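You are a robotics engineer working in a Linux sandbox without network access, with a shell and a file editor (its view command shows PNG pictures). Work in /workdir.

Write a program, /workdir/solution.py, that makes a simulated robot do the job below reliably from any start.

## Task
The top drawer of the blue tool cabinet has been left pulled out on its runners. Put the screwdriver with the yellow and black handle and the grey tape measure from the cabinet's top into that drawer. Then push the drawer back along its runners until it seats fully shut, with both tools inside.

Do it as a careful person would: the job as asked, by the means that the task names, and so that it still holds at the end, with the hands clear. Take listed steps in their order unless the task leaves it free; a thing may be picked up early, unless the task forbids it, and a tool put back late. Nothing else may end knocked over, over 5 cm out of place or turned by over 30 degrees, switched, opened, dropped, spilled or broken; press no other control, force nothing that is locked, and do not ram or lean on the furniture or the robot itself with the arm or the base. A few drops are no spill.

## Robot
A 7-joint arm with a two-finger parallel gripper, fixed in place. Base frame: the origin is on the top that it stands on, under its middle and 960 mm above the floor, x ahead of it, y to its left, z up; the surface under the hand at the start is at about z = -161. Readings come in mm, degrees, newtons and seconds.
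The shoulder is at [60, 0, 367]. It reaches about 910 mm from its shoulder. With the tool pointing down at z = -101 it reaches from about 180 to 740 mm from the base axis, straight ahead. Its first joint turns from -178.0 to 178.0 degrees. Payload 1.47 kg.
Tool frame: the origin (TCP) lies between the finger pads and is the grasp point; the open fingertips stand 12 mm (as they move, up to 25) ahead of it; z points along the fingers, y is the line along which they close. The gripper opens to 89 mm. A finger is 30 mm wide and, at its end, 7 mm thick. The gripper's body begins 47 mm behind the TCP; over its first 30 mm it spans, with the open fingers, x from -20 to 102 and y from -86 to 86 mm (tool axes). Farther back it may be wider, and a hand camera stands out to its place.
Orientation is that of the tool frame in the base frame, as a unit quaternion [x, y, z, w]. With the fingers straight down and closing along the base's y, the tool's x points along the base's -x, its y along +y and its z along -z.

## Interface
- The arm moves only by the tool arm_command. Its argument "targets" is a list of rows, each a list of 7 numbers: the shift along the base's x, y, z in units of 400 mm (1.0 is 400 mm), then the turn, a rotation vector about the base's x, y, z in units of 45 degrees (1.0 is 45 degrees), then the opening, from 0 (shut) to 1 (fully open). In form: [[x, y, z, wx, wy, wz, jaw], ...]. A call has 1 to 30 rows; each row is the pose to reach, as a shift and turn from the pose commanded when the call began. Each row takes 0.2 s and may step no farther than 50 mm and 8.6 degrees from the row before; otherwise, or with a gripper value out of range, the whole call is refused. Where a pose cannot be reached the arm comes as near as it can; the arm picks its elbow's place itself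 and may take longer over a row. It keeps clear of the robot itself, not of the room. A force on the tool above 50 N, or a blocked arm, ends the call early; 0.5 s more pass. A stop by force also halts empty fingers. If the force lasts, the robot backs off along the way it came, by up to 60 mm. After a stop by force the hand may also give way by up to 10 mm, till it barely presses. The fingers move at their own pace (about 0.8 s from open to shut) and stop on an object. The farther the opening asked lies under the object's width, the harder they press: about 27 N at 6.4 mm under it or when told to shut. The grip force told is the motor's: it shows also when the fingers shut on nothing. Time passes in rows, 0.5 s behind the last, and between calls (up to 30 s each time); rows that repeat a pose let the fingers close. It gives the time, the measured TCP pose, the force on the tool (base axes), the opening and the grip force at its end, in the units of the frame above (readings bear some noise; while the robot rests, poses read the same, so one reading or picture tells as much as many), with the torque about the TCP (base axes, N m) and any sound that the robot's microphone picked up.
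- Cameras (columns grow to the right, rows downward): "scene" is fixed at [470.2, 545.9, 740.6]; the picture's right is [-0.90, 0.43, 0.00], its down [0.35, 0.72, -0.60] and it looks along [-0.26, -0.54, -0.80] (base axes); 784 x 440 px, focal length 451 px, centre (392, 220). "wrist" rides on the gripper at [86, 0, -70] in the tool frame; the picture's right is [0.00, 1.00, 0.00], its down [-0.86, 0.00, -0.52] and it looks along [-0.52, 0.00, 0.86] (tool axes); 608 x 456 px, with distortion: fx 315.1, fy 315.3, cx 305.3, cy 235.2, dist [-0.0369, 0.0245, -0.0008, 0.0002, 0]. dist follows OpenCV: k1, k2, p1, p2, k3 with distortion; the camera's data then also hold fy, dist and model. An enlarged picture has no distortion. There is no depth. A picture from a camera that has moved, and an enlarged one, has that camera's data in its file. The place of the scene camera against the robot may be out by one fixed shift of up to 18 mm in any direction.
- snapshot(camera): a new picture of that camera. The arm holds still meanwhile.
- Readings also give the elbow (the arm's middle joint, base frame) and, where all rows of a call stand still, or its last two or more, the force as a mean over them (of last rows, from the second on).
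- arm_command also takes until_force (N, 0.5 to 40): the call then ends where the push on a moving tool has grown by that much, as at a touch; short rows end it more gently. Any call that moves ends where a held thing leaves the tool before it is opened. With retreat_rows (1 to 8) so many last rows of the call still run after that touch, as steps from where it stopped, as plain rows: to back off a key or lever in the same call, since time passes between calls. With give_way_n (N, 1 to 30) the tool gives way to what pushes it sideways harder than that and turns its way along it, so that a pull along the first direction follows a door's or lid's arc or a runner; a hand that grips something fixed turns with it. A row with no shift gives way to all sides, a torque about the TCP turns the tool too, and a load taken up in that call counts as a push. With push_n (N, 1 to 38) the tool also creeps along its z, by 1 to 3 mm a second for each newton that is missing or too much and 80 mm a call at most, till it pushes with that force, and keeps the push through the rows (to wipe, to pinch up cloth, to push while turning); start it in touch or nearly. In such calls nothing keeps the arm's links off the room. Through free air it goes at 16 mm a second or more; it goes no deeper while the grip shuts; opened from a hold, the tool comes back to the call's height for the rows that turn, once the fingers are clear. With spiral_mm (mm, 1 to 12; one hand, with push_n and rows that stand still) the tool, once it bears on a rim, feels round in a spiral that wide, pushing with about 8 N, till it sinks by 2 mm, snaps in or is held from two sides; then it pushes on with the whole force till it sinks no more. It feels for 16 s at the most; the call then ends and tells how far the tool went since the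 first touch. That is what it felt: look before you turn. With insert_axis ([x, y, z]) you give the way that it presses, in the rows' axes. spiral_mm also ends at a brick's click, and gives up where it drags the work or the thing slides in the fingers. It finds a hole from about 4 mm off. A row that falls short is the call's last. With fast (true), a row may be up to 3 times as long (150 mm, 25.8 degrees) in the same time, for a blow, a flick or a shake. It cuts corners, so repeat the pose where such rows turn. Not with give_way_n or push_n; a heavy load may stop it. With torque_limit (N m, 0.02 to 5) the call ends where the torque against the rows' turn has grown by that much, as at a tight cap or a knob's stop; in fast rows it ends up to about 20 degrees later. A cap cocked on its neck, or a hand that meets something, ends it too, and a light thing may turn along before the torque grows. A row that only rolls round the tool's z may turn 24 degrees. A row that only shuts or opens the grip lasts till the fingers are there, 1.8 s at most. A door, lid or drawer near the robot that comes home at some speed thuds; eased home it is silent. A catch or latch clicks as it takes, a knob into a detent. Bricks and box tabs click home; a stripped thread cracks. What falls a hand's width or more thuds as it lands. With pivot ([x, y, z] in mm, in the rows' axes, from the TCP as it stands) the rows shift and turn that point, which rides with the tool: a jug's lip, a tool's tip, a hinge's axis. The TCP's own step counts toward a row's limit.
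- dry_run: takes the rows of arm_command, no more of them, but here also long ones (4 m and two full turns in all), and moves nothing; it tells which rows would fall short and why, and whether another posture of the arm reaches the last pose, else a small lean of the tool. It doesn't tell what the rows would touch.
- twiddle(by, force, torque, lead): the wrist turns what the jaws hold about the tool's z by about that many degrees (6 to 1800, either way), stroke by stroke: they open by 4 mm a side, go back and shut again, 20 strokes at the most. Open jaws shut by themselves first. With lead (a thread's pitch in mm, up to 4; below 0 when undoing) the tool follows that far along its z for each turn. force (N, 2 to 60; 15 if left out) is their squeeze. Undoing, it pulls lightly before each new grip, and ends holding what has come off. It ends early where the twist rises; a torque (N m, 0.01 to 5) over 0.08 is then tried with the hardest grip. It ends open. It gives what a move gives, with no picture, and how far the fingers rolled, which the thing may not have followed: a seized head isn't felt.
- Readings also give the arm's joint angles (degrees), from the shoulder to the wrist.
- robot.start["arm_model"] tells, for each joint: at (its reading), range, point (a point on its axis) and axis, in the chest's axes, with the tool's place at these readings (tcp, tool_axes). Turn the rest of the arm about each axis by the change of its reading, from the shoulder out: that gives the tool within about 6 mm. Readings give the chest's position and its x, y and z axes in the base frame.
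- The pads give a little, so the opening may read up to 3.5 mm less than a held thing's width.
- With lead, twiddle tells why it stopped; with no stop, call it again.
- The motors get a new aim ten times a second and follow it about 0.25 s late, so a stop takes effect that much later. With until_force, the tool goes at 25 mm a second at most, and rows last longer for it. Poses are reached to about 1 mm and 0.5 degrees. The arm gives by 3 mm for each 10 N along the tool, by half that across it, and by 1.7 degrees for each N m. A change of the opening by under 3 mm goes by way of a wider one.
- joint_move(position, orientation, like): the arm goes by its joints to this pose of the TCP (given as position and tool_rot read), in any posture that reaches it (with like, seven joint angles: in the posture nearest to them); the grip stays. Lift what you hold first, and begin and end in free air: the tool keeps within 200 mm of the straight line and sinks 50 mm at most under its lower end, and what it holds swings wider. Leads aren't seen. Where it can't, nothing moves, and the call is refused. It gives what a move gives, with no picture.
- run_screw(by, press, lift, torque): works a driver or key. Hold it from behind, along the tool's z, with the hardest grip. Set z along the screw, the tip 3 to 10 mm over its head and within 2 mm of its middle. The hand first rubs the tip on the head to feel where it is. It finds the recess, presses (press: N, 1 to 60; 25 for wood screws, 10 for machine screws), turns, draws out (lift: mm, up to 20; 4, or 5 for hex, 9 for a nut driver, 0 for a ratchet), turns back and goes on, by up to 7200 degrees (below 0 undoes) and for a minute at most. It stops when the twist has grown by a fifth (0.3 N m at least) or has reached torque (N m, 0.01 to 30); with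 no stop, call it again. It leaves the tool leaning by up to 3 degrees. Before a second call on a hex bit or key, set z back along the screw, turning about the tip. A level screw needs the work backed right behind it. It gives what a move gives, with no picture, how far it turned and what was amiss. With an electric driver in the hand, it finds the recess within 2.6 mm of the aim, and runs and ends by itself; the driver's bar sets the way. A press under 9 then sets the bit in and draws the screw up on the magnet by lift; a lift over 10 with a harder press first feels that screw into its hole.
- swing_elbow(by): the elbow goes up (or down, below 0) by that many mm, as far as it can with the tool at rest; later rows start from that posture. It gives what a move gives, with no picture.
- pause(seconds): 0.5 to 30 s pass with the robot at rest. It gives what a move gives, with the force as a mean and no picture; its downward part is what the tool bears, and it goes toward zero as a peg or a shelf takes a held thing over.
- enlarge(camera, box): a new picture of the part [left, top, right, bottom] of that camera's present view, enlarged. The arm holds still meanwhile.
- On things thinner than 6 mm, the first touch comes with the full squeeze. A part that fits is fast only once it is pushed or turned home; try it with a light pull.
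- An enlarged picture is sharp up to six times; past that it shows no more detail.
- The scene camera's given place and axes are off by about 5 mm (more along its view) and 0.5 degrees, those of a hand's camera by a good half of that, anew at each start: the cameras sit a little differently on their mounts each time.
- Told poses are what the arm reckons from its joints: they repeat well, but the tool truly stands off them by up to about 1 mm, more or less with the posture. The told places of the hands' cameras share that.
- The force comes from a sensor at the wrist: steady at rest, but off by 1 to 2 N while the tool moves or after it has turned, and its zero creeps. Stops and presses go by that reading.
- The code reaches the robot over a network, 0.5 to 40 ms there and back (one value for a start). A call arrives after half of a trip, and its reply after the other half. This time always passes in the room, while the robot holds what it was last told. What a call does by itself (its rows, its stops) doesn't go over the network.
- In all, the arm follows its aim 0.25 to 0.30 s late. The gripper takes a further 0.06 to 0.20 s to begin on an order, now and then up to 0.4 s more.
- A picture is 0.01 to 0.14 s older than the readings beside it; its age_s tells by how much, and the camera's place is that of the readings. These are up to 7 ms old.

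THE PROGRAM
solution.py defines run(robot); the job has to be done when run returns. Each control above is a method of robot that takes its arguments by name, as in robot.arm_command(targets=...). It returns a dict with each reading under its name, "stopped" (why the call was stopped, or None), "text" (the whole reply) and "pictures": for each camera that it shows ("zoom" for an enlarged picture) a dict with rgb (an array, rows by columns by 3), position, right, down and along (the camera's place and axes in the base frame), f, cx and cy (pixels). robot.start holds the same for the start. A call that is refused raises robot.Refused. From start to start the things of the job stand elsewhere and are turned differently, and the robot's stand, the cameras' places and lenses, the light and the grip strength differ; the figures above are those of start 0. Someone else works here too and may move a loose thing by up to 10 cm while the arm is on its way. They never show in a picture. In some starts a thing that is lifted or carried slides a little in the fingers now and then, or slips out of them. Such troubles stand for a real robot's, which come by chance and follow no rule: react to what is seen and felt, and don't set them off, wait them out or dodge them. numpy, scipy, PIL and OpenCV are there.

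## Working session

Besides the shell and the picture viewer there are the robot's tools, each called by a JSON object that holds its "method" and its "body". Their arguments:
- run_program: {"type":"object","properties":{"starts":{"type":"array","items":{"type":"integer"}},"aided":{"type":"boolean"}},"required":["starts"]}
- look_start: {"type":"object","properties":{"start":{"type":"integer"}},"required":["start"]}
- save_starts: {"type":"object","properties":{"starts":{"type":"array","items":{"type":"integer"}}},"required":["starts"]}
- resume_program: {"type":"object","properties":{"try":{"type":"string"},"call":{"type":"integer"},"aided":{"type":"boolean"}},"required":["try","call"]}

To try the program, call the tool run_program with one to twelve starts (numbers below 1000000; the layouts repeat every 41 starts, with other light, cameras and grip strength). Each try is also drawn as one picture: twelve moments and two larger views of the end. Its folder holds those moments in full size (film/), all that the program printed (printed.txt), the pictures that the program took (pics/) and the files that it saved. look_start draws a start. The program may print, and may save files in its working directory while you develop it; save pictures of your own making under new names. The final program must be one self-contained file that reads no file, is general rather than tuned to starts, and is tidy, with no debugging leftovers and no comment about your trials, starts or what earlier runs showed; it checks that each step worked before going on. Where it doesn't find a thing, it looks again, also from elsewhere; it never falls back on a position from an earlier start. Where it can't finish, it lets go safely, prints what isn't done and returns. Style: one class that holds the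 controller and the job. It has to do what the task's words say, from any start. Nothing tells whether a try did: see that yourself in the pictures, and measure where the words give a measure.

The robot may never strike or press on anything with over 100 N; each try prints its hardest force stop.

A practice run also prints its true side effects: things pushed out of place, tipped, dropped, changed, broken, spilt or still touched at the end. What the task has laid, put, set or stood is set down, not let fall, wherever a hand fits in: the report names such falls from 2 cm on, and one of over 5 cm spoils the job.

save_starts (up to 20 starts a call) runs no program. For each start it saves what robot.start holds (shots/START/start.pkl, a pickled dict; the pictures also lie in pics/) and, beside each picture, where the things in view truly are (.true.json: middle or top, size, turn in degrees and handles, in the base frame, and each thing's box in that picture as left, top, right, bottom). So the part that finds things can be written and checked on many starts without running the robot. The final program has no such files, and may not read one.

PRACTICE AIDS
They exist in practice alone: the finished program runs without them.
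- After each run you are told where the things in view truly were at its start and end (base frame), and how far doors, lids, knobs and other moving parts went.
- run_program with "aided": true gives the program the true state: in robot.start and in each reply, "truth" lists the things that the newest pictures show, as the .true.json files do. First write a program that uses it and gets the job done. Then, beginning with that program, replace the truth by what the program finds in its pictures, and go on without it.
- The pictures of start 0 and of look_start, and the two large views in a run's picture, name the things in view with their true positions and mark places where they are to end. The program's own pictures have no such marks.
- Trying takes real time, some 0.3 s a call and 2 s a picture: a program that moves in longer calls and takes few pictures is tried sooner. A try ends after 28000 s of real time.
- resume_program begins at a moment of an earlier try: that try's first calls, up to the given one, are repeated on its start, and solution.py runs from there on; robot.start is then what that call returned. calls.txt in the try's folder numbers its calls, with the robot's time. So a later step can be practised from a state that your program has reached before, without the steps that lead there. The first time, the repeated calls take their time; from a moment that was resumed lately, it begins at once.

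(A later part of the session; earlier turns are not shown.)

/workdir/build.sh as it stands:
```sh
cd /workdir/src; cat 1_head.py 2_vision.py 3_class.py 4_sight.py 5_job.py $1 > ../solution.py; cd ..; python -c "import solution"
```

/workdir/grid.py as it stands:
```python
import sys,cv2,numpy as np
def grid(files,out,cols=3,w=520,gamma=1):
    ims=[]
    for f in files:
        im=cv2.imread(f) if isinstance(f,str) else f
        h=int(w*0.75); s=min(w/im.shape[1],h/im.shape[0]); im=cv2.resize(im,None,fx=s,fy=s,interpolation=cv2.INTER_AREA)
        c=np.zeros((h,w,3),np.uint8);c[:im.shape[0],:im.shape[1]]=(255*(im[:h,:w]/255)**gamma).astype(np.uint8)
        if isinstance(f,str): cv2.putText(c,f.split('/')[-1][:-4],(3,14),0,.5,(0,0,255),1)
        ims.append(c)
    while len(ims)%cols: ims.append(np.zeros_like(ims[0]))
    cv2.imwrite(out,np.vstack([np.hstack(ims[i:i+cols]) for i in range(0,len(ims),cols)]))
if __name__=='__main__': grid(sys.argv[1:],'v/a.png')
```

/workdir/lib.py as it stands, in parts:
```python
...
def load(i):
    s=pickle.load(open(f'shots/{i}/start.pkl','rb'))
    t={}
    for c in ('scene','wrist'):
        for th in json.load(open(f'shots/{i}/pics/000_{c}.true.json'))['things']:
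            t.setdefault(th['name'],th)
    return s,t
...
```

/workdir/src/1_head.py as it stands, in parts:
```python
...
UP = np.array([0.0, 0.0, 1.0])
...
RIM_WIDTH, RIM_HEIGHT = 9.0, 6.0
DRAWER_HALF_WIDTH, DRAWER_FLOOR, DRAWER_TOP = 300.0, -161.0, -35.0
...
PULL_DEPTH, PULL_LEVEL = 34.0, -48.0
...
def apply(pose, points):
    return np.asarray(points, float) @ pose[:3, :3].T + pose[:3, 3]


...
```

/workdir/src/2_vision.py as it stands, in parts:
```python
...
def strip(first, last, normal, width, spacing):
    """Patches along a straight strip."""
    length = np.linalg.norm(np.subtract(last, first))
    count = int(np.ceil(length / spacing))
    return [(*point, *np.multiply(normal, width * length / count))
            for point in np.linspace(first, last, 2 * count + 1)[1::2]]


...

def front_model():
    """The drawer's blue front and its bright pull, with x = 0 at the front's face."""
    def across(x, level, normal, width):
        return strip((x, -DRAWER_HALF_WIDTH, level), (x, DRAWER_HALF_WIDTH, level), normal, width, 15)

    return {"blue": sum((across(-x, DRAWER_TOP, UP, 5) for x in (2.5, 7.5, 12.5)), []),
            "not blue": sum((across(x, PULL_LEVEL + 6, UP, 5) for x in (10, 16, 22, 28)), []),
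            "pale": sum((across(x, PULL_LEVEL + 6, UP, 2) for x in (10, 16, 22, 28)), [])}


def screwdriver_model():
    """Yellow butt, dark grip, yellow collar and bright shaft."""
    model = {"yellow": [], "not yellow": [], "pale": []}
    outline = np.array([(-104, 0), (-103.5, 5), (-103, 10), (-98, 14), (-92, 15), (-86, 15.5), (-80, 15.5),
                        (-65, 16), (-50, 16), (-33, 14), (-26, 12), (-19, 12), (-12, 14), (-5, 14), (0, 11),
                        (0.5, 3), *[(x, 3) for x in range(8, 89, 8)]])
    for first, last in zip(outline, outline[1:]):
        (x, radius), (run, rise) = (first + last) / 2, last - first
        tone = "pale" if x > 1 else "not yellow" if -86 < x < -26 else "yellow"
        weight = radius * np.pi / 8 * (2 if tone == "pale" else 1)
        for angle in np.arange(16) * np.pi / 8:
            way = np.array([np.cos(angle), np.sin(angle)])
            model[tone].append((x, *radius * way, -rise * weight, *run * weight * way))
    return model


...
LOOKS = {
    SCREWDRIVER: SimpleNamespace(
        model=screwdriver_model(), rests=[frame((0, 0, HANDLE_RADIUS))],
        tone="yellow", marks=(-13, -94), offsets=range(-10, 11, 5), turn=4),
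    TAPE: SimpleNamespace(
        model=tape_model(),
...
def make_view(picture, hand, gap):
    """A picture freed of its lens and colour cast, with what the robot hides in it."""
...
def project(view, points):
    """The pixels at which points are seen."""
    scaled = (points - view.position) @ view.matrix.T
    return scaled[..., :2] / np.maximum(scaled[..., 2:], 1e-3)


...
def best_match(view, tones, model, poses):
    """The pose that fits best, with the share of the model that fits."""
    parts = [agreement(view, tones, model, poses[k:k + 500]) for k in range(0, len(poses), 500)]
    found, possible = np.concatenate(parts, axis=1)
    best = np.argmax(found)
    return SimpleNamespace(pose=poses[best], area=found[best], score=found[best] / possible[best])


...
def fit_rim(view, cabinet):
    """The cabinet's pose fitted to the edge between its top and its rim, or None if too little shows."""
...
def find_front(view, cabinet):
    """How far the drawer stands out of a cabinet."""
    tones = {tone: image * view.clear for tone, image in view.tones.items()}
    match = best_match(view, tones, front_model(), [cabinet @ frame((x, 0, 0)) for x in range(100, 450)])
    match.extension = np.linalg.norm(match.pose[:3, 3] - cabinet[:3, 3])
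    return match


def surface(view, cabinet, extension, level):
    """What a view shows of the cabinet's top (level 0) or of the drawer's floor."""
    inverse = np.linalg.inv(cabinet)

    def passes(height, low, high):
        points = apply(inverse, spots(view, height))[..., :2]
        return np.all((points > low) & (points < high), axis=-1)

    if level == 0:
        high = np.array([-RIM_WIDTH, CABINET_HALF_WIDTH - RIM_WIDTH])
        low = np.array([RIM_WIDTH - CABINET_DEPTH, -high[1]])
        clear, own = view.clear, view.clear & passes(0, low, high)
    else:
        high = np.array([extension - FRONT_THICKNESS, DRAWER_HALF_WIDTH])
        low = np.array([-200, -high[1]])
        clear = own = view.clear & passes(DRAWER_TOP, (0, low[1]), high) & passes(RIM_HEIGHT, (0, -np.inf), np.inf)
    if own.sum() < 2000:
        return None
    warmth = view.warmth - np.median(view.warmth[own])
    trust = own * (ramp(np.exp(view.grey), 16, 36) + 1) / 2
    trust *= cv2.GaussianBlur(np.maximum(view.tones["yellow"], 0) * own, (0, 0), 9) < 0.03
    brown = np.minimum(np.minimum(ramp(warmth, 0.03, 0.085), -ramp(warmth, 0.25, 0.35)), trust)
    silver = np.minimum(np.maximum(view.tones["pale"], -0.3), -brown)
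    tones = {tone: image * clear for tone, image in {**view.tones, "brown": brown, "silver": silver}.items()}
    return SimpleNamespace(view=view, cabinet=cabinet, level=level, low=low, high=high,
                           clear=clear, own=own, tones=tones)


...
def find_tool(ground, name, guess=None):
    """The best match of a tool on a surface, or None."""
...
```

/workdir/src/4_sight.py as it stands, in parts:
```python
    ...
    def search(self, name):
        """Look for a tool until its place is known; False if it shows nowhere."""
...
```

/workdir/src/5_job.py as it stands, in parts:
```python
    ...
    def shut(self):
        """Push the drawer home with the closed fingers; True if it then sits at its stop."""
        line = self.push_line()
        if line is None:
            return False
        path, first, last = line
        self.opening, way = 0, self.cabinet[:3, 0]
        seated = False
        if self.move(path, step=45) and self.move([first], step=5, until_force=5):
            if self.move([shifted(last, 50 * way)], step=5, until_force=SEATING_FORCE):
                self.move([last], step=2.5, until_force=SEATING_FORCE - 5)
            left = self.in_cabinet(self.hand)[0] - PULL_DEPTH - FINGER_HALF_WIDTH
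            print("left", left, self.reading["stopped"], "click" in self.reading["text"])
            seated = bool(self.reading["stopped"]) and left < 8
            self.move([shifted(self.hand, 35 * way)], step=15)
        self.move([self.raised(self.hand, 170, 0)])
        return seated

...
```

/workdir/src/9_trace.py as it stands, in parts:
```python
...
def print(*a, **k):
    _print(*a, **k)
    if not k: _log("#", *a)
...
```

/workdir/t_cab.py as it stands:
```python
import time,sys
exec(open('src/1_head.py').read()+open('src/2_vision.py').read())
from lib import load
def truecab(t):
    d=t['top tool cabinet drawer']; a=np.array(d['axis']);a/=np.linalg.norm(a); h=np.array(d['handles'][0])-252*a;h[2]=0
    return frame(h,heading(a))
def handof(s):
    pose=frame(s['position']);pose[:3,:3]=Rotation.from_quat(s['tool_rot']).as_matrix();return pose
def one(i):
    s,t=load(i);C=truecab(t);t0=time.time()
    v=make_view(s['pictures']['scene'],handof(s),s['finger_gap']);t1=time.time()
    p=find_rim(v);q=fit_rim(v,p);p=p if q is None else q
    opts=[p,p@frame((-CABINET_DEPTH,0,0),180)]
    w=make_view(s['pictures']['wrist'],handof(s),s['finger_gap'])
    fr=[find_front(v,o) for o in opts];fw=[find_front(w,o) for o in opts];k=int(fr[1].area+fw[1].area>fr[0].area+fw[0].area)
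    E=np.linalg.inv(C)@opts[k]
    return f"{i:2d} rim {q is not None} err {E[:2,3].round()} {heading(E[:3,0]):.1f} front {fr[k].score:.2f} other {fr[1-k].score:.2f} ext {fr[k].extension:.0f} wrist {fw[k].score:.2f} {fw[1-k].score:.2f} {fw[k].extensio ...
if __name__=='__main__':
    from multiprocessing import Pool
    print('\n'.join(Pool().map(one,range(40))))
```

{"method": "run_program", "body": {"starts": [41,42,43]}}

```text
start 41: the program ran to its end; ended at 123 s after 68 calls; force stops 0; side effects: none; picture: runs/009_start41/film.png
truly, at the start (base frame, mm): cross screwdriver middle [218.0, 208.0, 15.0], turned -30.0 degrees; top tool cabinet drawer middle [459.0, 176.0, -119.0], slid to 220.0 (shut 0.0, open 375.0); tape measure middle [354.0, -95.0, 33.0], turned 10.0 degrees; hex key middle [287.0, 266.0, -159.0], turned 132.0 degrees; hex key middle [358.0, 115.0, -159.0], turned 168.0 degrees; hex key set middle [478.0, 214.0, -147.0], turned 144.0 degrees
truly, at the end (base frame, mm): top tool cabinet drawer middle [303.0, 21.0, -119.0], slid to -0.0 (shut 0.0, open 375.0)
truly, parts that move: top tool cabinet drawer slides from 0 (shut) to 375 (open) mm: 220 at the start, -0 to 220 on the way, -0 at the end
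between screwdriver 0.44 [7. 0.]
between tape measure 0.34 [4.3 2. ]
left 0.3625597253732167 stopped in row 13: the force on the tool changed by as much as was asked; the commanded pose now lies on the row's line, as far along as the tool got True
Both tools are in the drawer and it is shut.

start 42: the program ran to its end; ended at 146 s after 84 calls; force stops 0; side effects: none; picture: runs/009_start42/film.png
truly, at the start (base frame, mm): cross screwdriver middle [105.0, 190.0, 15.0], turned 98.0 degrees; top tool cabinet drawer middle [388.0, 247.0, -119.0], slid to 220.0 (shut 0.0, open 375.0); tape measure middle [281.0, 0.0, 33.0], turned 180.0 degrees; hex key middle [217.0, 337.0, -159.0], turned 132.0 degrees; hex key set middle [407.0, 285.0, -147.0], turned 144.0 degrees; hex key middle [287.0, 186.0, -159.0], turned 168.0 degrees
truly, at the end (base frame, mm): top tool cabinet drawer middle [233.0, 91.0, -119.0], slid to -0.0 (shut 0.0, open 375.0)
truly, parts that move: top tool cabinet drawer slides from 0 (shut) to 375 (open) mm: 220 at the start, -0 to 220 on the way, -0 at the end; second tool cabinet drawer slides from 0 (shut) to 375 (open) mm: 0 at the start, 0 to 0 on the way, 0 at the end
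between screwdriver 0.41 [0.7 1. ]
between screwdriver 0.52 [2.5 0. ]
between tape measure 0.47 [5.7 5.5]
left -2.180812230094091 stopped in row 15: the force on the tool changed by as much as was asked; the commanded pose now lies on the row's line, as far along as the tool got True
Both tools are in the drawer and it is shut.

start 43: the program ran to its end; ended at 122 s after 65 calls; force stops 0; side effects: none; picture: runs/009_start43/film.png
truly, at the start (base frame, mm): cross screwdriver middle [225.0, -232.0, 15.0], turned 41.0 degrees; top tool cabinet drawer middle [449.0, -200.0, -119.0], slid to 220.0 (shut 0.0, open 375.0); tape measure middle [71.0, -276.0, 33.0], turned 38.0 degrees; insulating tape middle [-31.0, -460.0, 10.0], turned 90.0 degrees
truly, at the end (base frame, mm): top tool cabinet drawer middle [229.0, -200.0, -119.0], slid to -0.0 (shut 0.0, open 375.0)
truly, parts that move: top tool cabinet drawer slides from 0 (shut) to 375 (open) mm: 220 at the start, -0 to 220 on the way, -0 at the end
between screwdriver 0.58 [0.7 0. ]
between tape measure 0.66 [2.8 2. ]
left 4.586129669965089 stopped in row 12: the force on the tool changed by as much as was asked; the commanded pose now lies on the row's line, as far along as the tool got True
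Both tools are in the drawer and it is shut.
```

View /workdir/runs/009_start42/film.png

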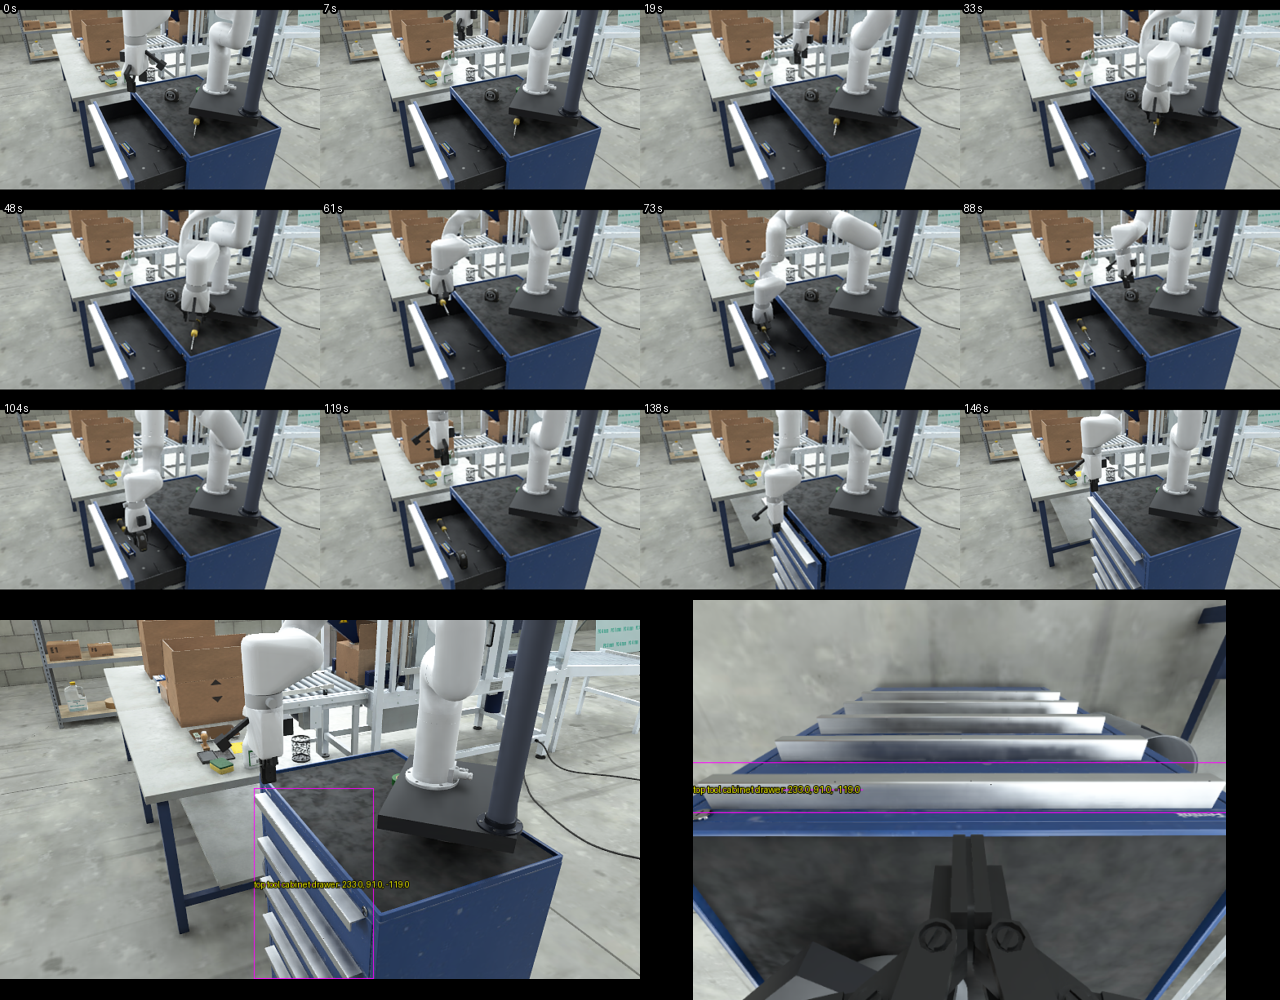

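```bash
cd /workdir; grep -v "\. arm" runs/009_start41/trace.txt | cut -c1-150; ls runs/009_start41/film
```

```text
   . joi 0 4.1 [461.8, 189.6, 300.3] F [0.0, 0.1, -1.0] gap 88.8 [28, -3, -2, 125, 0, 58, -20] 
   . snapshot 0
   . joi 0 6.4 [420.3, 0.9, 330.5] F [0.1, 0.0, -1.0] gap 88.8 [0, -21, 0, 137, 0, 64, 0] 
   . snapshot 1
   . snapshot 2
   . joi 0 8.7 [478.5, 209.0, 299.7] F [0.0, -0.1, -1.0] gap 88.8 [15, 1, 12, 120, 0, 59, -18] 
   . snapshot 3
       screw 0 0.88 [221. 213.  16.] -28
       screw -161 0.11 [ 542.  297. -146.] 53
   . snapshot 4
       tape  0 0.46 [359. -94.  33.] 10
   . snapshot 5
       screw 0 0.61 [222. 207.  16.] -30
   . snapshot 6
# between screwdriver 0.44 [7. 0.]
   . snapshot 7
       screw -161 0.77 [ 357.  283. -146.] -66
   . snapshot 8
       screw 0 0.13 [ 117. -229.   15.] -173
       screw -161 0.97 [ 361.  286. -146.] -65
   . snapshot 9
       screw 0 0.18 [ 124. -250.   16.] -156
       screw -161 0.84 [ 367.  280. -146.] -67
       tape  0 0.58 [359. -94.  33.] 12
   . snapshot 10
       tape  0 0.61 [356. -93.  33.] 14
   . snapshot 11
# between tape measure 0.34 [4.3 2. ]
   . snapshot 12
       tape  -161 0.69 [ 618.   21. -128.] 133
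   . snapshot 13
       screw 0 0.15 [ 118. -229.   15.] -170
       screw -161 0.97 [ 361.  287. -146.] -66
       tape  -161 0.34 [ 618.   26. -128.] 132
# left 0.3625597253732167 stopped in row 13: the force on the tool changed by as much as was asked; the commanded pose now lies on the row's line, as 
# Both tools are in the drawer and it is shut.
cabinet [386.9 107.7] 44.7 221.99999999999994
00_0s.png
01_7s.png
02_19s.png
03_32s.png
04_47s.png
05_60s.png
06_65s.png
07_76s.png
08_91s.png
09_104s.png
10_117s.png
11_123s.png
```

```bash
cd /workdir; cat > t_over.py <<'E'
import pickle,sys
exec(open('src/1_head.py').read()+open('src/2_vision.py').read())
from grid import grid
def draw(im,v,model,pose,col):
    for tone,p in model.items():
        if tone.startswith('not'): continue
        for u in project(v,apply(pose,np.array(p)[::2,:3])):
            if np.abs(u).max()<2000: cv2.circle(im,tuple(int(a) for a in u.round()),1,col,-1)
ims=[]
for a in sys.argv[1:]:
    r,k,*lv=a.split(':');S=pickle.load(open(f'runs/{r}/shots.pkl','rb'));s=S[int(k)];C,ext=S[-1]['cabinet'],S[-1]['ext'] or 220
    v=make_view(s['pic'],s['hand'],s['gap'])
    if lv==['c']:
        T=v.tones;T={k:i*v.clear for k,i in T.items()};m=np.dstack([T['blue'],T['pale'],T['yellow']]);m=((m+1)*127).astype(np.uint8)
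        C=fit_rim(v,s['cabinet'])
        if C is not None: f=find_front(v,C);draw(m,v,front_model(),f.pose,(255,255,255));print(a,f.score,f.extension)
        else: print(a,'no rim')
    else:
        g=surface(v,C,ext,-161 if lv else 0)
        m=np.dstack([g.tones['blue'],g.tones['pale'],np.maximum(g.tones['yellow'],g.tones['brown'])]);m=((m+1)*127).astype(np.uint8)
        for n in LOOKS:
            f=find_tool(g,n,s['tools'].get(n) if n in s['tools'] and (s['tools'][n][2,3]<-35)==bool(lv) else None)
            if f and f.score>.1: draw(m,v,LOOKS[n].model,f.pose,(255,255,255));print(a,n,round(f.score,2),f.pose[:3,3].round())
    ims+=[s['pic']['rgb'][...,::-1],m]
grid(ims,"v/a.png",4,390)
E
python t_over.py 009_start41:0:c 009_start41:3:c 009_start41:6 009_start41:11 009_start41:13:d 009_start41:9
```

```text
009_start41:0:c 0.17793692033729264 222.0
009_start41:3:c 0.4137421923604529 221.99999999999994
009_start41:6 screwdriver 0.44 [215. 208.  16.]
009_start41:11 tape measure 0.31 [ 337. -113.   16.]
009_start41:13:d screwdriver 0.97 [ 361.  287. -146.]
009_start41:13:d tape measure 0.34 [ 618.   26. -128.]
009_start41:9 screwdriver 0.18 [ 124. -250.   16.]
009_start41:9 tape measure 0.58 [359. -94.  33.]
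```

View /workdir/v/a.png

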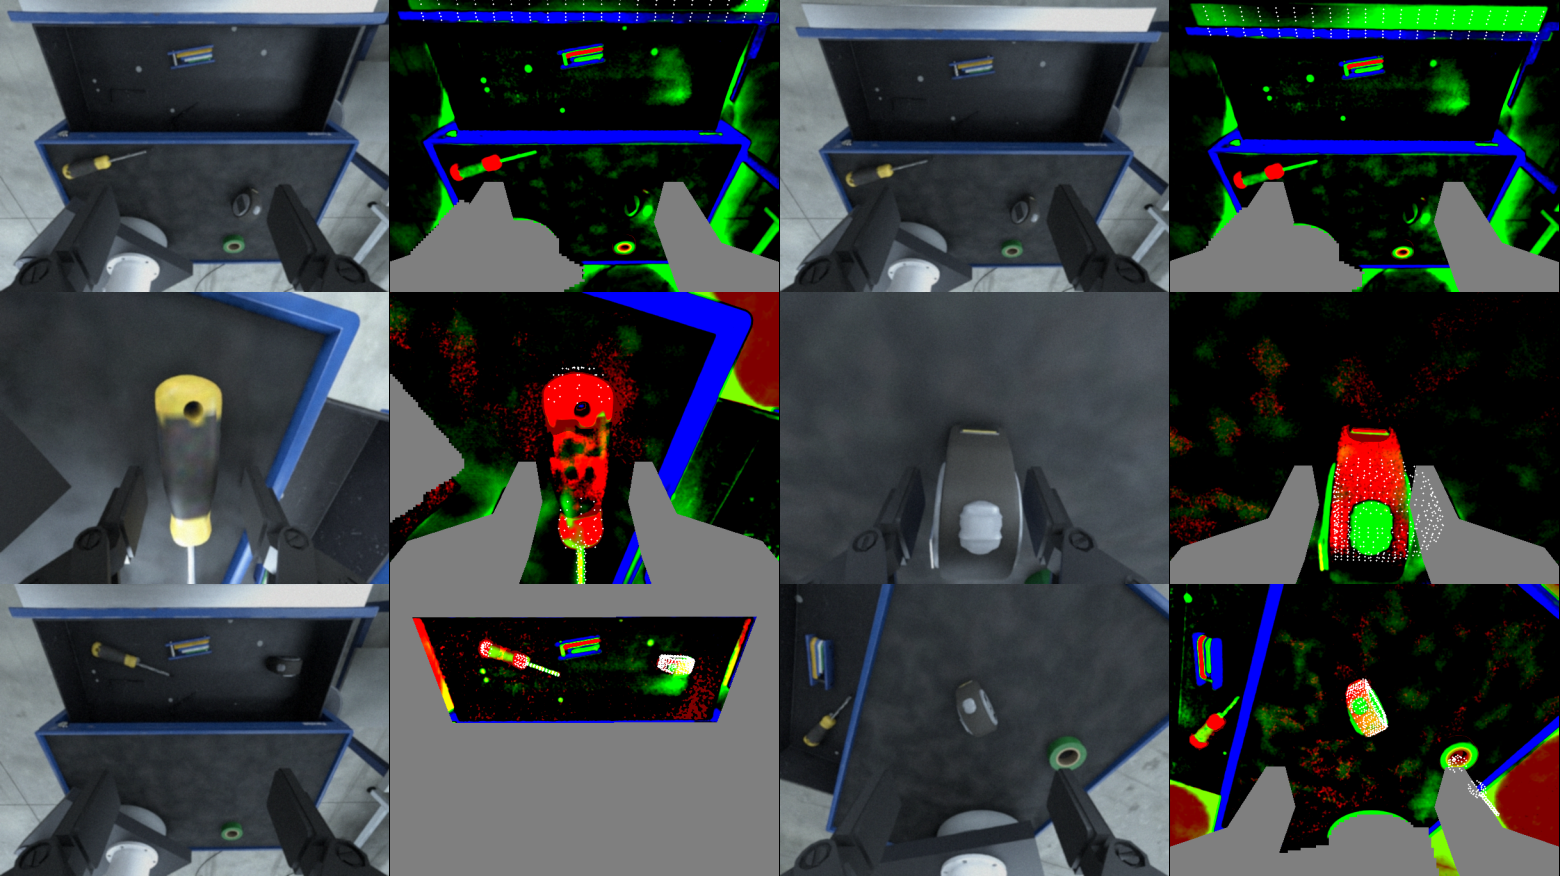

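```bash
cd /workdir; python - <<'E'
s=open('src/2_vision.py').read()
a=s.index('def front_model(');b=s.index('def screwdriver_model(')
s=s[:a]+'''def front_model():
    """The blue top edge of the drawer's front and the pull before it, with x = 0 at the front's face."""
    def across(xs, level):
        return [patch for x in xs for patch in
                strip((x, -DRAWER_HALF_WIDTH, level), (x, DRAWER_HALF_WIDTH, level), UP, 5, 15)]

    return {"blue": across((-2.5, -7.5, -12.5), DRAWER_TOP), "not blue": across((8, 14, 20, 26), PULL_LEVEL + 6)}


'''+s[b:]
s=s.replace('''    tones = {tone: image * view.clear for tone, image in view.tones.items()}
    match = best_match(view, tones, front_model()''','''    tones = {"blue": view.tones["blue"] * view.clear}
    match = best_match(view, tones, front_model()''')
s=s.replace('''        clear = own = view.clear & passes(DRAWER_TOP, (0, low[1]), high) & passes(RIM_HEIGHT, (0, -np.inf), np.inf)''','''        clear = own = (view.clear & passes(RIM_HEIGHT, (0, -np.inf), np.inf)
                       & passes(DRAWER_TOP, (0, low[1]), high) & passes(DRAWER_TOP - 40, low, high))''')
open('src/2_vision.py','w').write(s)
s=open('src/5_job.py').read()
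s=s.replace('''print("left", left, self.reading["stopped"], "click" in self.reading["text"])''','''print("left", round(left, 1), "click" in self.reading["text"])''')
open('src/5_job.py','w').write(s)
E
OMP_NUM_THREADS=1 python t_cab.py | awk '{print $1, "d", $(NF-9)+$(NF-2)-$(NF-7)-$(NF-1), "ext", $(NF-4), $NF}' >/dev/null; OMP_NUM_THREADS=1 python t_cab.py | python -c "
import sys,re
R=[re.search(r'err \[(.*)\] (\S+) front (\S+) other (\S+) ext (\S+) wrist (\S+) (\S+) (\S+)',l).groups() for l in sys.stdin]
print('max yaw err',max(abs(float(r[1])) for r in R),'margins',sorted(round(float(r[2])+float(r[5])-float(r[3])-float(r[6]),2) for r in R)[:6])"; sh build.sh 9_trace.py
```

```text
max yaw err 0.8 margins [0.25, 0.27, 0.53, 0.57, 0.6, 0.76]
```

{"method": "run_program", "body": {"starts": [44,45,46,47,48,49,50,51,52,53,54,55]}}

```text
start 44: the program ran to its end; ended at 114 s after 59 calls; force stops 0; side effects: none; picture: runs/010_start44/film.png
truly, at the start (base frame, mm): cross screwdriver middle [255.0, -30.0, 15.0], turned 130.0 degrees; top tool cabinet drawer middle [459.0, 176.0, -119.0], slid to 220.0 (shut 0.0, open 375.0); tape measure middle [387.0, -120.0, 33.0], turned -129.0 degrees; insulating tape middle [298.0, -298.0, 10.0], turned 135.0 degrees
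truly, at the end (base frame, mm): top tool cabinet drawer middle [303.0, 21.0, -119.0], slid to -0.0 (shut 0.0, open 375.0)
truly, parts that move: top tool cabinet drawer slides from 0 (shut) to 375 (open) mm: 220 at the start, -0 to 220 on the way, -0 at the end
between screwdriver 0.49 [1.6 0.5]
between tape measure 0.38 [4. 0.]
left 4.4 True
Both tools are in the drawer and it is shut.

start 45: the program ran to its end; ended at 117 s after 75 calls; force stops 0; side effects: none; picture: runs/010_start45/film.png
truly, at the start (base frame, mm): cross screwdriver middle [42.0, -243.0, 15.0], turned -151.0 degrees; top tool cabinet drawer middle [349.0, -200.0, -119.0], slid to 220.0 (shut 0.0, open 375.0); tape measure middle [80.0, -432.0, 33.0], turned 104.0 degrees; insulating tape middle [-100.0, -369.0, 10.0], turned 90.0 degrees
truly, at the end (base frame, mm): top tool cabinet drawer middle [129.0, -200.0, -119.0], slid to -0.0 (shut 0.0, open 375.0)
truly, parts that move: top tool cabinet drawer slides from 0 (shut) to 375 (open) mm: 220 at the start, -0 to 220 on the way, -0 at the end; second tool cabinet drawer slides from 0 (shut) to 375 (open) mm: 0 at the start, 0 to 0 on the way, 0 at the end
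between screwdriver 0.32 [1. 1.]
The screwdriver slipped out of the fingers; looking for it.
between tape measure 0.72 [1.1 3. ]
left 4.3 True
Both tools are in the drawer and it is shut.

start 46: the program ran to its end; ended at 101 s after 59 calls; force stops 0; side effects: tape measure was dropped, not set down; tape measure was let fall 18 cm into its place; picture: runs/010_start46/film.png
truly, at the start (base frame, mm): cross screwdriver middle [274.0, 167.0, 15.0], turned 4.0 degrees; top tool cabinet drawer middle [100.0, 349.0, -119.0], slid to 220.0 (shut 0.0, open 375.0); tape measure middle [254.0, -42.0, 33.0], turned -14.0 degrees
truly, at the end (base frame, mm): top tool cabinet drawer middle [100.0, 129.0, -119.0], slid to -0.0 (shut 0.0, open 375.0)
truly, parts that move: top tool cabinet drawer slides from 0 (shut) to 375 (open) mm: 220 at the start, -0 to 220.2 on the way, -0 at the end
between screwdriver 0.49 [0.5 0.5]
between tape measure 0.4 [5.7 4. ]
The tape measure slipped out of the fingers; looking for it.
left 3.6 True
Both tools are in the drawer and it is shut.

start 47: the program ran to its end; ended at 125 s after 87 calls; force stops 0; side effects: screwdriver was dropped, not set down; cross screwdriver was let fall 14 cm into its place; picture: runs/010_start47/film.png
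truly, at the start (base frame, mm): cross screwdriver middle [177.0, -273.0, 15.0], turned 80.0 degrees; top tool cabinet drawer middle [349.0, -100.0, -119.0], slid to 220.0 (shut 0.0, open 375.0); tape measure middle [217.0, -108.0, 33.0], turned 99.0 degrees; hex key set middle [389.0, -86.0, -147.0], turned 99.0 degrees
truly, at the end (base frame, mm): top tool cabinet drawer middle [129.0, -100.0, -119.0], slid to -0.0 (shut 0.0, open 375.0)
truly, parts that move: top tool cabinet drawer slides from 0 (shut) to 375 (open) mm: 220 at the start, -0 to 220 on the way, -0 at the end; second tool cabinet drawer slides from 0 (shut) to 375 (open) mm: 0 at the start, 0 to 0 on the way, 0 at the end; third tool cabinet drawer slides from 0 (shut) to 375 (open) mm: 0 at the start, 0 to 0 on the way, 0 at the end
between screwdriver 0.54 [1.5 2. ]
The screwdriver slipped out of the fingers; looking for it.
between tape measure 0.2 [1.5 1.5]
The tape measure is not between the fingers; looking again.
between tape measure 0.2 [3.2 1. ]
The tape measure is not between the fingers; looking again.
between tape measure 0.2 [0.7 1. ]
left -0.9 True
Both tools are in the drawer and it is shut.

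start 48: the program ran to its end; ended at 129 s after 63 calls; force stops 0; side effects: none; picture: runs/010_start48/film.png
truly, at the start (base frame, mm): cross screwdriver middle [213.0, -62.0, 15.0], turned 61.0 degrees; top tool cabinet drawer middle [399.0, -150.0, -119.0], slid to 220.0 (shut 0.0, open 375.0); tape measure middle [54.0, -317.0, 33.0], turned 49.0 degrees; insulating tape middle [-50.0, -290.0, 10.0], turned 90.0 degrees
truly, at the end (base frame, mm): top tool cabinet drawer middle [179.0, -150.0, -119.0], slid to -0.0 (shut 0.0, open 375.0)
truly, parts that move: top tool cabinet drawer slides from 0 (shut) to 375 (open) mm: 220 at the start, -0 to 220 on the way, -0 at the end
between screwdriver 0.57 [3.9 0.5]
between tape measure 0.78 [9.6 7.5]
left 0.8 True
Both tools are in the drawer and it is shut.

start 49: the program ran to its end; ended at 311 s after 207 calls; force stops 0; side effects: none; picture: runs/010_start49/film.png
truly, at the start (base frame, mm): cross screwdriver middle [140.0, 228.0, 15.0], turned -69.0 degrees; top tool cabinet drawer middle [349.0, 200.0, -119.0], slid to 220.0 (shut 0.0, open 375.0); tape measure middle [34.0, 386.0, 33.0], turned 133.0 degrees
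truly, at the end (base frame, mm): top tool cabinet drawer middle [129.0, 200.0, -119.0], slid to -0.0 (shut 0.0, open 375.0)
truly, parts that move: top tool cabinet drawer slides from 0 (shut) to 375 (open) mm: 220 at the start, -0 to 220 on the way, -0 at the end
between screwdriver -0.95 [9.7 6.5]
The screwdriver is not between the fingers; looking again.
between screwdriver 0.49 [2.2 0.5]
between screwdriver 0.42 [3.5 1. ]
between screwdriver 0.39 [2.1 1. ]
between tape measure 0.55 [4. 0.]
left 2.7 True
Both tools are in the drawer and it is shut.

start 50: the program ran to its end; ended at 167 s after 123 calls; force stops 0; side effects: none; picture: runs/010_start50/film.png
truly, at the start (base frame, mm): cross screwdriver middle [296.0, 2.0, 15.0], turned -80.0 degrees; top tool cabinet drawer middle [388.0, 176.0, -119.0], slid to 220.0 (shut 0.0, open 375.0); tape measure middle [358.0, -241.0, 33.0], turned -86.0 degrees
truly, at the end (base frame, mm): top tool cabinet drawer middle [233.0, 21.0, -119.0], slid to -0.0 (shut 0.0, open 375.0)
truly, parts that move: top tool cabinet drawer slides from 0 (shut) to 375 (open) mm: 220 at the start, -0 to 220 on the way, -0 at the end; second tool cabinet drawer slides from 0 (shut) to 375 (open) mm: 0 at the start, 0 to 0 on the way, 0 at the end
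between tape measure 0.59 [4.5 0. ]
between screwdriver 0.41 [8.4 0.5]
left 4.7 True
Both tools are in the drawer and it is shut.

start 51: the program ran to its end; ended at 336 s after 464 calls; force stops 0; side effects: none; picture: runs/010_start51/film.png
truly, at the start (base frame, mm): cross screwdriver middle [216.0, -188.0, 15.0], turned 147.0 degrees; top tool cabinet drawer middle [318.0, 35.0, -119.0], slid to 220.0 (shut 0.0, open 375.0); tape measure middle [-37.0, -261.0, 33.0], turned 1.0 degrees; hex key set middle [336.0, 73.0, -147.0], turned 144.0 degrees; hex key middle [217.0, -26.0, -159.0], turned 168.0 degrees; hex key middle [146.0, 125.0, -159.0], turned 132.0 degrees
truly, at the end (base frame, mm): top tool cabinet drawer middle [162.0, -121.0, -119.0], slid to -0.0 (shut 0.0, open 375.0); tape measure middle [-37.0, -261.0, 33.0], turned 1.0 degrees
truly, parts that move: top tool cabinet drawer slides from 0 (shut) to 375 (open) mm: 220 at the start, -0 to 220 on the way, -0 at the end
between screwdriver 0.48 [3.6 1.5]
between screwdriver 0.5 [2.7 1. ]
between screwdriver 0.56 [4.2 1.5]
between screwdriver 0.55 [4.5 0.5]
between screwdriver 0.56 [1.6 0.5]
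between screwdriver 0.59 [4.  0.5]
between screwdriver 0.57 [4.6 1. ]
between screwdriver 0.57 [2.9 0. ]
left -5.8 True
Both tools are in the drawer and it is shut.

start 52: the program ran to its end; ended at 307 s after 433 calls; force stops 0; side effects: none; picture: runs/010_start52/film.png
truly, at the start (base frame, mm): cross screwdriver middle [231.0, 30.0, 15.0], turned 148.0 degrees; top tool cabinet drawer middle [353.0, 212.0, -119.0], slid to 220.0 (shut 0.0, open 375.0); tape measure middle [262.0, -182.0, 33.0], turned 16.0 degrees
truly, at the end (base frame, mm): top tool cabinet drawer middle [197.0, 56.0, -119.0], slid to -0.0 (shut 0.0, open 375.0)
truly, parts that move: top tool cabinet drawer slides from 0 (shut) to 375 (open) mm: 220 at the start, -0 to 220 on the way, -0 at the end
between screwdriver 0.56 [5.1 0.5]
between screwdriver 0.57 [4.3 0.5]
between screwdriver 0.58 [4.3 0.5]
between screwdriver 0.46 [4.5 0.5]
between screwdriver 0.56 [4.7 0. ]
between screwdriver 0.56 [3.5 1. ]
between tape measure 0.18 [3.6 3. ]
The tape measure is not between the fingers; looking again.
between tape measure 0.19 [3.4 2.5]
The tape measure is not between the fingers; looking again.
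between tape measure 0.17 [10.1  0.5]
The tape measure is not between the fingers; looking again.
between tape measure 0.17 [7.2 4. ]
The tape measure is not between the fingers; looking again.
between tape measure 0.22 [4.7 2.5]
left 2.1 True
Both tools are in the drawer and it is shut.

start 53: the program ran to its end; ended at 195 s after 123 calls; force stops 0; side effects: none; picture: runs/010_start53/film.png
truly, at the start (base frame, mm): cross screwdriver middle [347.0, -14.0, 15.0], turned -142.0 degrees; top tool cabinet drawer middle [200.0, -249.0, -119.0], slid to 220.0 (shut 0.0, open 375.0); tape measure middle [218.0, 31.0, 33.0], turned 96.0 degrees; hex key middle [385.0, -192.0, -159.0], turned -3.0 degrees
truly, at the end (base frame, mm): top tool cabinet drawer middle [200.0, -29.0, -119.0], slid to -0.0 (shut 0.0, open 375.0); tape measure middle [337.0, -127.0, 23.0], turned 0.0 degrees
truly, parts that move: top tool cabinet drawer slides from 0 (shut) to 375 (open) mm: 220 at the start, -0 to 220 on the way, -0 at the end
between screwdriver 0.59 [4.3 0.5]
The screwdriver slipped out of the fingers; looking for it.
between screwdriver 0.59 [3.2 0.5]
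between tape measure 0.28 [11.   0.5]
The tape measure slipped out of the fingers; looking for it.
left -0.1 True
Both tools are in the drawer and it is shut.

start 54: the program ran to its end; ended at 117 s after 84 calls; force stops 1, the hardest at 50 N; side effects: none; picture: runs/010_start54/film.png
truly, at the start (base frame, mm): cross screwdriver middle [449.0, -120.0, 15.0], turned 54.0 degrees; top tool cabinet drawer middle [459.0, 176.0, -119.0], slid to 220.0 (shut 0.0, open 375.0); tape measure middle [299.0, 3.0, 33.0], turned 170.0 degrees; hex key middle [287.0, 266.0, -159.0], turned 132.0 degrees
truly, at the end (base frame, mm): cross screwdriver middle [590.0, 75.0, -146.0], turned -25.0 degrees; top tool cabinet drawer middle [459.0, 176.0, -119.0], slid to 220.0 (shut 0.0, open 375.0); tape measure middle [327.0, 134.0, 23.0], turned 146.0 degrees; hex key set middle [478.0, 214.0, -147.0], turned 144.0 degrees
truly, parts that move: top tool cabinet drawer slides from 0 (shut) to 375 (open) mm: 220 at the start, 220 to 220 on the way, 220 at the end
between screwdriver 0.53 [1.1 1.5]
between tape measure 0.46 [2.9 1.5]
The way to the drawer is blocked; setting the tape measure back.
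between tape measure 0.49 [0. 4.]
The tape measure slipped out of the fingers; looking for it.
Not done: the tape measure could not be put into the drawer, which is left open.

start 55: the program ran to its end; ended at 104 s after 61 calls; force stops 0; side effects: tape measure was dropped, not set down; tape measure was let fall 15 cm into its place; picture: runs/010_start55/film.png
truly, at the start (base frame, mm): cross screwdriver middle [315.0, -58.0, 15.0], turned 28.0 degrees; top tool cabinet drawer middle [200.0, -349.0, -119.0], slid to 220.0 (shut 0.0, open 375.0); tape measure middle [223.0, 135.0, 33.0], turned -106.0 degrees; hex key set middle [214.0, -389.0, -147.0], turned 9.0 degrees
truly, at the end (base frame, mm): top tool cabinet drawer middle [200.0, -129.0, -119.0], slid to -0.0 (shut 0.0, open 375.0)
truly, parts that move: top tool cabinet drawer slides from 0 (shut) to 375 (open) mm: 220 at the start, -0 to 220.3 on the way, -0 at the end
between screwdriver 0.49 [1.6 2.5]
between tape measure 0.83 [8.1 0.5]
The tape measure slipped out of the fingers; looking for it.
left -2.1 True
Both tools are in the drawer and it is shut.
```

```bash
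cd /workdir; for s in 45 46 47 55 53; do echo "== $s"; grep -B6 -A1 "slipped" runs/010_start$s/trace.txt | grep -v "^       " | cut -c1-175; done
```

```text
== 45
# between screwdriver 0.32 [1. 1.]
   . arm 1 31.6 [76.7, -310.6, 27.7] F [0.6, 0.1, 0.6] gap 33.6 [-80, 23, -1, 157, 25, 0, 41] 
   . arm 1 32.4 [77.1, -310.0, 36.9] F [0.2, 0.5, -0.8] gap 33.6 [-78, 20, -3, 158, 25, 2, 42] 
   . arm 17 36.3 [350.8, -319.7, 72.9] F [0.4, -0.2, 0.1] gap 33.2 [-48, 24, 0, 136, 1, 20, 21] 
   . arm 22 41.3 [351.0, -319.2, -35.3] F [0.2, -0.1, 0.2] gap 0.0 [-48, 44, 0, 130, 2, 7, 21] 
   . arm 16 42.0 [351.1, -319.3, -35.1] F [-0.3, -0.1, -0.2] gap 0.0 [-48, 44, 0, 130, 2, 7, 21] stopped in row 1: the held thing left the tool; the commande
# The screwdriver slipped out of the fingers; looking for it.
   . arm 1 43.3 [351.0, -319.1, -35.3] F [-0.4, -0.4, -0.4] gap 46.9 [-48, 44, 0, 130, 2, 7, 21] 
== 46
   . arm 14 58.9 [255.1, -41.4, 37.2] F [0.3, -0.3, 0.3] gap 61.4 [30, 17, -28, 166, 49, 16, -31] 
   . snapshot 7
# between tape measure 0.4 [5.7 4. ]
   . arm 1 60.1 [255.0, -41.4, 37.3] F [0.2, -0.2, 0.2] gap 31.8 [30, 17, -28, 166, 49, 16, -31] 
   . arm 3 61.5 [255.0, -41.3, 83.3] F [-0.1, 0.0, -2.5] gap 31.8 [46, -6, -64, 172, -16, 23, 14] 
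   . arm 17 65.2 [281.2, 291.1, 81.7] F [0.2, -0.2, 0.5] gap 0.0 [80, 19, -27, 142, 34, 32, 25] stopped in row 16: the held thing left the tool; the command heard: thud
# The tape measure slipped out of the fingers; looking for it.
   . arm 1 66.5 [281.6, 290.3, 81.8] F [0.1, -0.1, 0.1] gap 48.1 [79, 19, -27, 142, 34, 32, 25] 
== 47
   . snapshot 5
# between screwdriver 0.54 [1.5 2. ]
   . arm 1 28.6 [169.5, -311.8, 27.6] F [0.5, -0.1, 0.4] gap 33.2 [-67, 24, -1, 154, 13, 2, 20] 
   . arm 3 29.7 [169.8, -310.6, 72.3] F [0.3, -0.1, -0.7] gap 33.2 [-60, 13, -9, 157, 9, 11, 24] 
   . arm 8 31.9 [354.7, -261.0, 73.0] F [0.0, 0.4, -0.1] gap 33.2 [-42, 19, 1, 144, -1, 16, 30] 
   . arm 22 33.1 [354.4, -260.4, 63.1] F [-0.3, -0.2, 0.1] gap 0.0 [-42, 21, 1, 144, -1, 15, 29] stopped in row 4: the held thing left the tool; the commande
# The screwdriver slipped out of the fingers; looking for it.
   . arm 1 34.2 [354.7, -260.6, 63.2] F [0.0, -0.1, 0.1] gap 46.4 [-42, 21, 1, 144, -1, 15, 29] 
== 55
   . arm 15 60.2 [224.8, 135.0, 36.9] F [0.0, -0.1, 0.4] gap 62.0 [-5, 19, 34, 163, -64, 21, 20] 
   . snapshot 8
# between tape measure 0.83 [8.1 0.5]
   . arm 1 61.8 [225.0, 135.1, 37.1] F [0.5, -0.3, 0.5] gap 32.0 [-5, 19, 34, 163, -64, 21, 20] 
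   . arm 4 63.7 [223.9, 135.7, 82.8] F [0.3, 0.0, -2.5] gap 32.0 [-55, 23, 85, 166, -58, 37, 13] 
   . arm 22 68.7 [368.5, -285.9, 80.8] F [-1.0, -1.1, -0.2] gap 0.0 [-85, 35, 44, 126, -42, 47, 0] stopped in row 22: the held thing left the tool; the command heard: thud
# The tape measure slipped out of the fingers; looking for it.
   . arm 1 70.0 [370.6, -283.1, 80.7] F [0.4, 0.2, 0.2] gap 47.9 [-85, 35, 44, 126, -42, 47, 0] 
== 53
   . arm 14 23.0 [400.2, 87.1, 27.1] F [-0.4, 0.0, 0.1] gap 58.8 [4, 26, 5, 150, -23, 5, -3] 
   . snapshot 4
# between screwdriver 0.59 [4.3 0.5]
   . arm 1 24.4 [400.0, 87.3, 27.3] F [-0.7, -0.2, 0.2] gap 33.3 [4, 26, 5, 150, -23, 5, -3] 
   . arm 4 25.8 [400.1, 87.3, 72.4] F [-0.3, -0.1, -0.3] gap 0.0 [-4, 16, 15, 152, -16, 13, -8] 
   . arm 21 26.5 [400.4, 86.4, 72.1] F [0.3, -0.8, -0.5] gap 0.0 [-4, 16, 14, 152, -16, 13, -8] stopped in row 1: the held thing left the tool; the commande
# The screwdriver slipped out of the fingers; looking for it.
   . arm 1 27.9 [400.3, 87.6, 71.9] F [-0.3, -0.2, -0.4] gap 46.5 [-4, 16, 15, 152, -16, 13, -8] 
--
   . arm 15 101.3 [217.4, 31.5, 36.9] F [0.4, 0.4, -0.1] gap 62.1 [8, 12, 0, 171, -54, 14, -36] 
   . snapshot 13
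# between tape measure 0.28 [11.   0.5]
   . arm 1 103.2 [218.1, 32.3, 37.8] F [0.7, -0.4, 3.5] gap 32.1 [8, 12, 0, 171, -55, 14, -35] 
   . arm 3 105.0 [217.7, 31.8, 82.8] F [0.0, 0.8, 0.8] gap 33.6 [7, -7, 11, 177, -19, 26, -61] 
   . arm 16 108.4 [335.6, -178.5, 81.3] F [0.9, 0.2, -0.4] gap 0.0 [-19, 14, -10, 148, -10, 30, -38] stopped in row 15: the held thing left the tool; the command
# The tape measure slipped out of the fingers; looking for it.
   . arm 1 109.8 [335.3, -177.6, 81.1] F [0.3, 0.2, -0.3] gap 47.7 [-19, 14, -10, 148, -10, 29, -38] 
```

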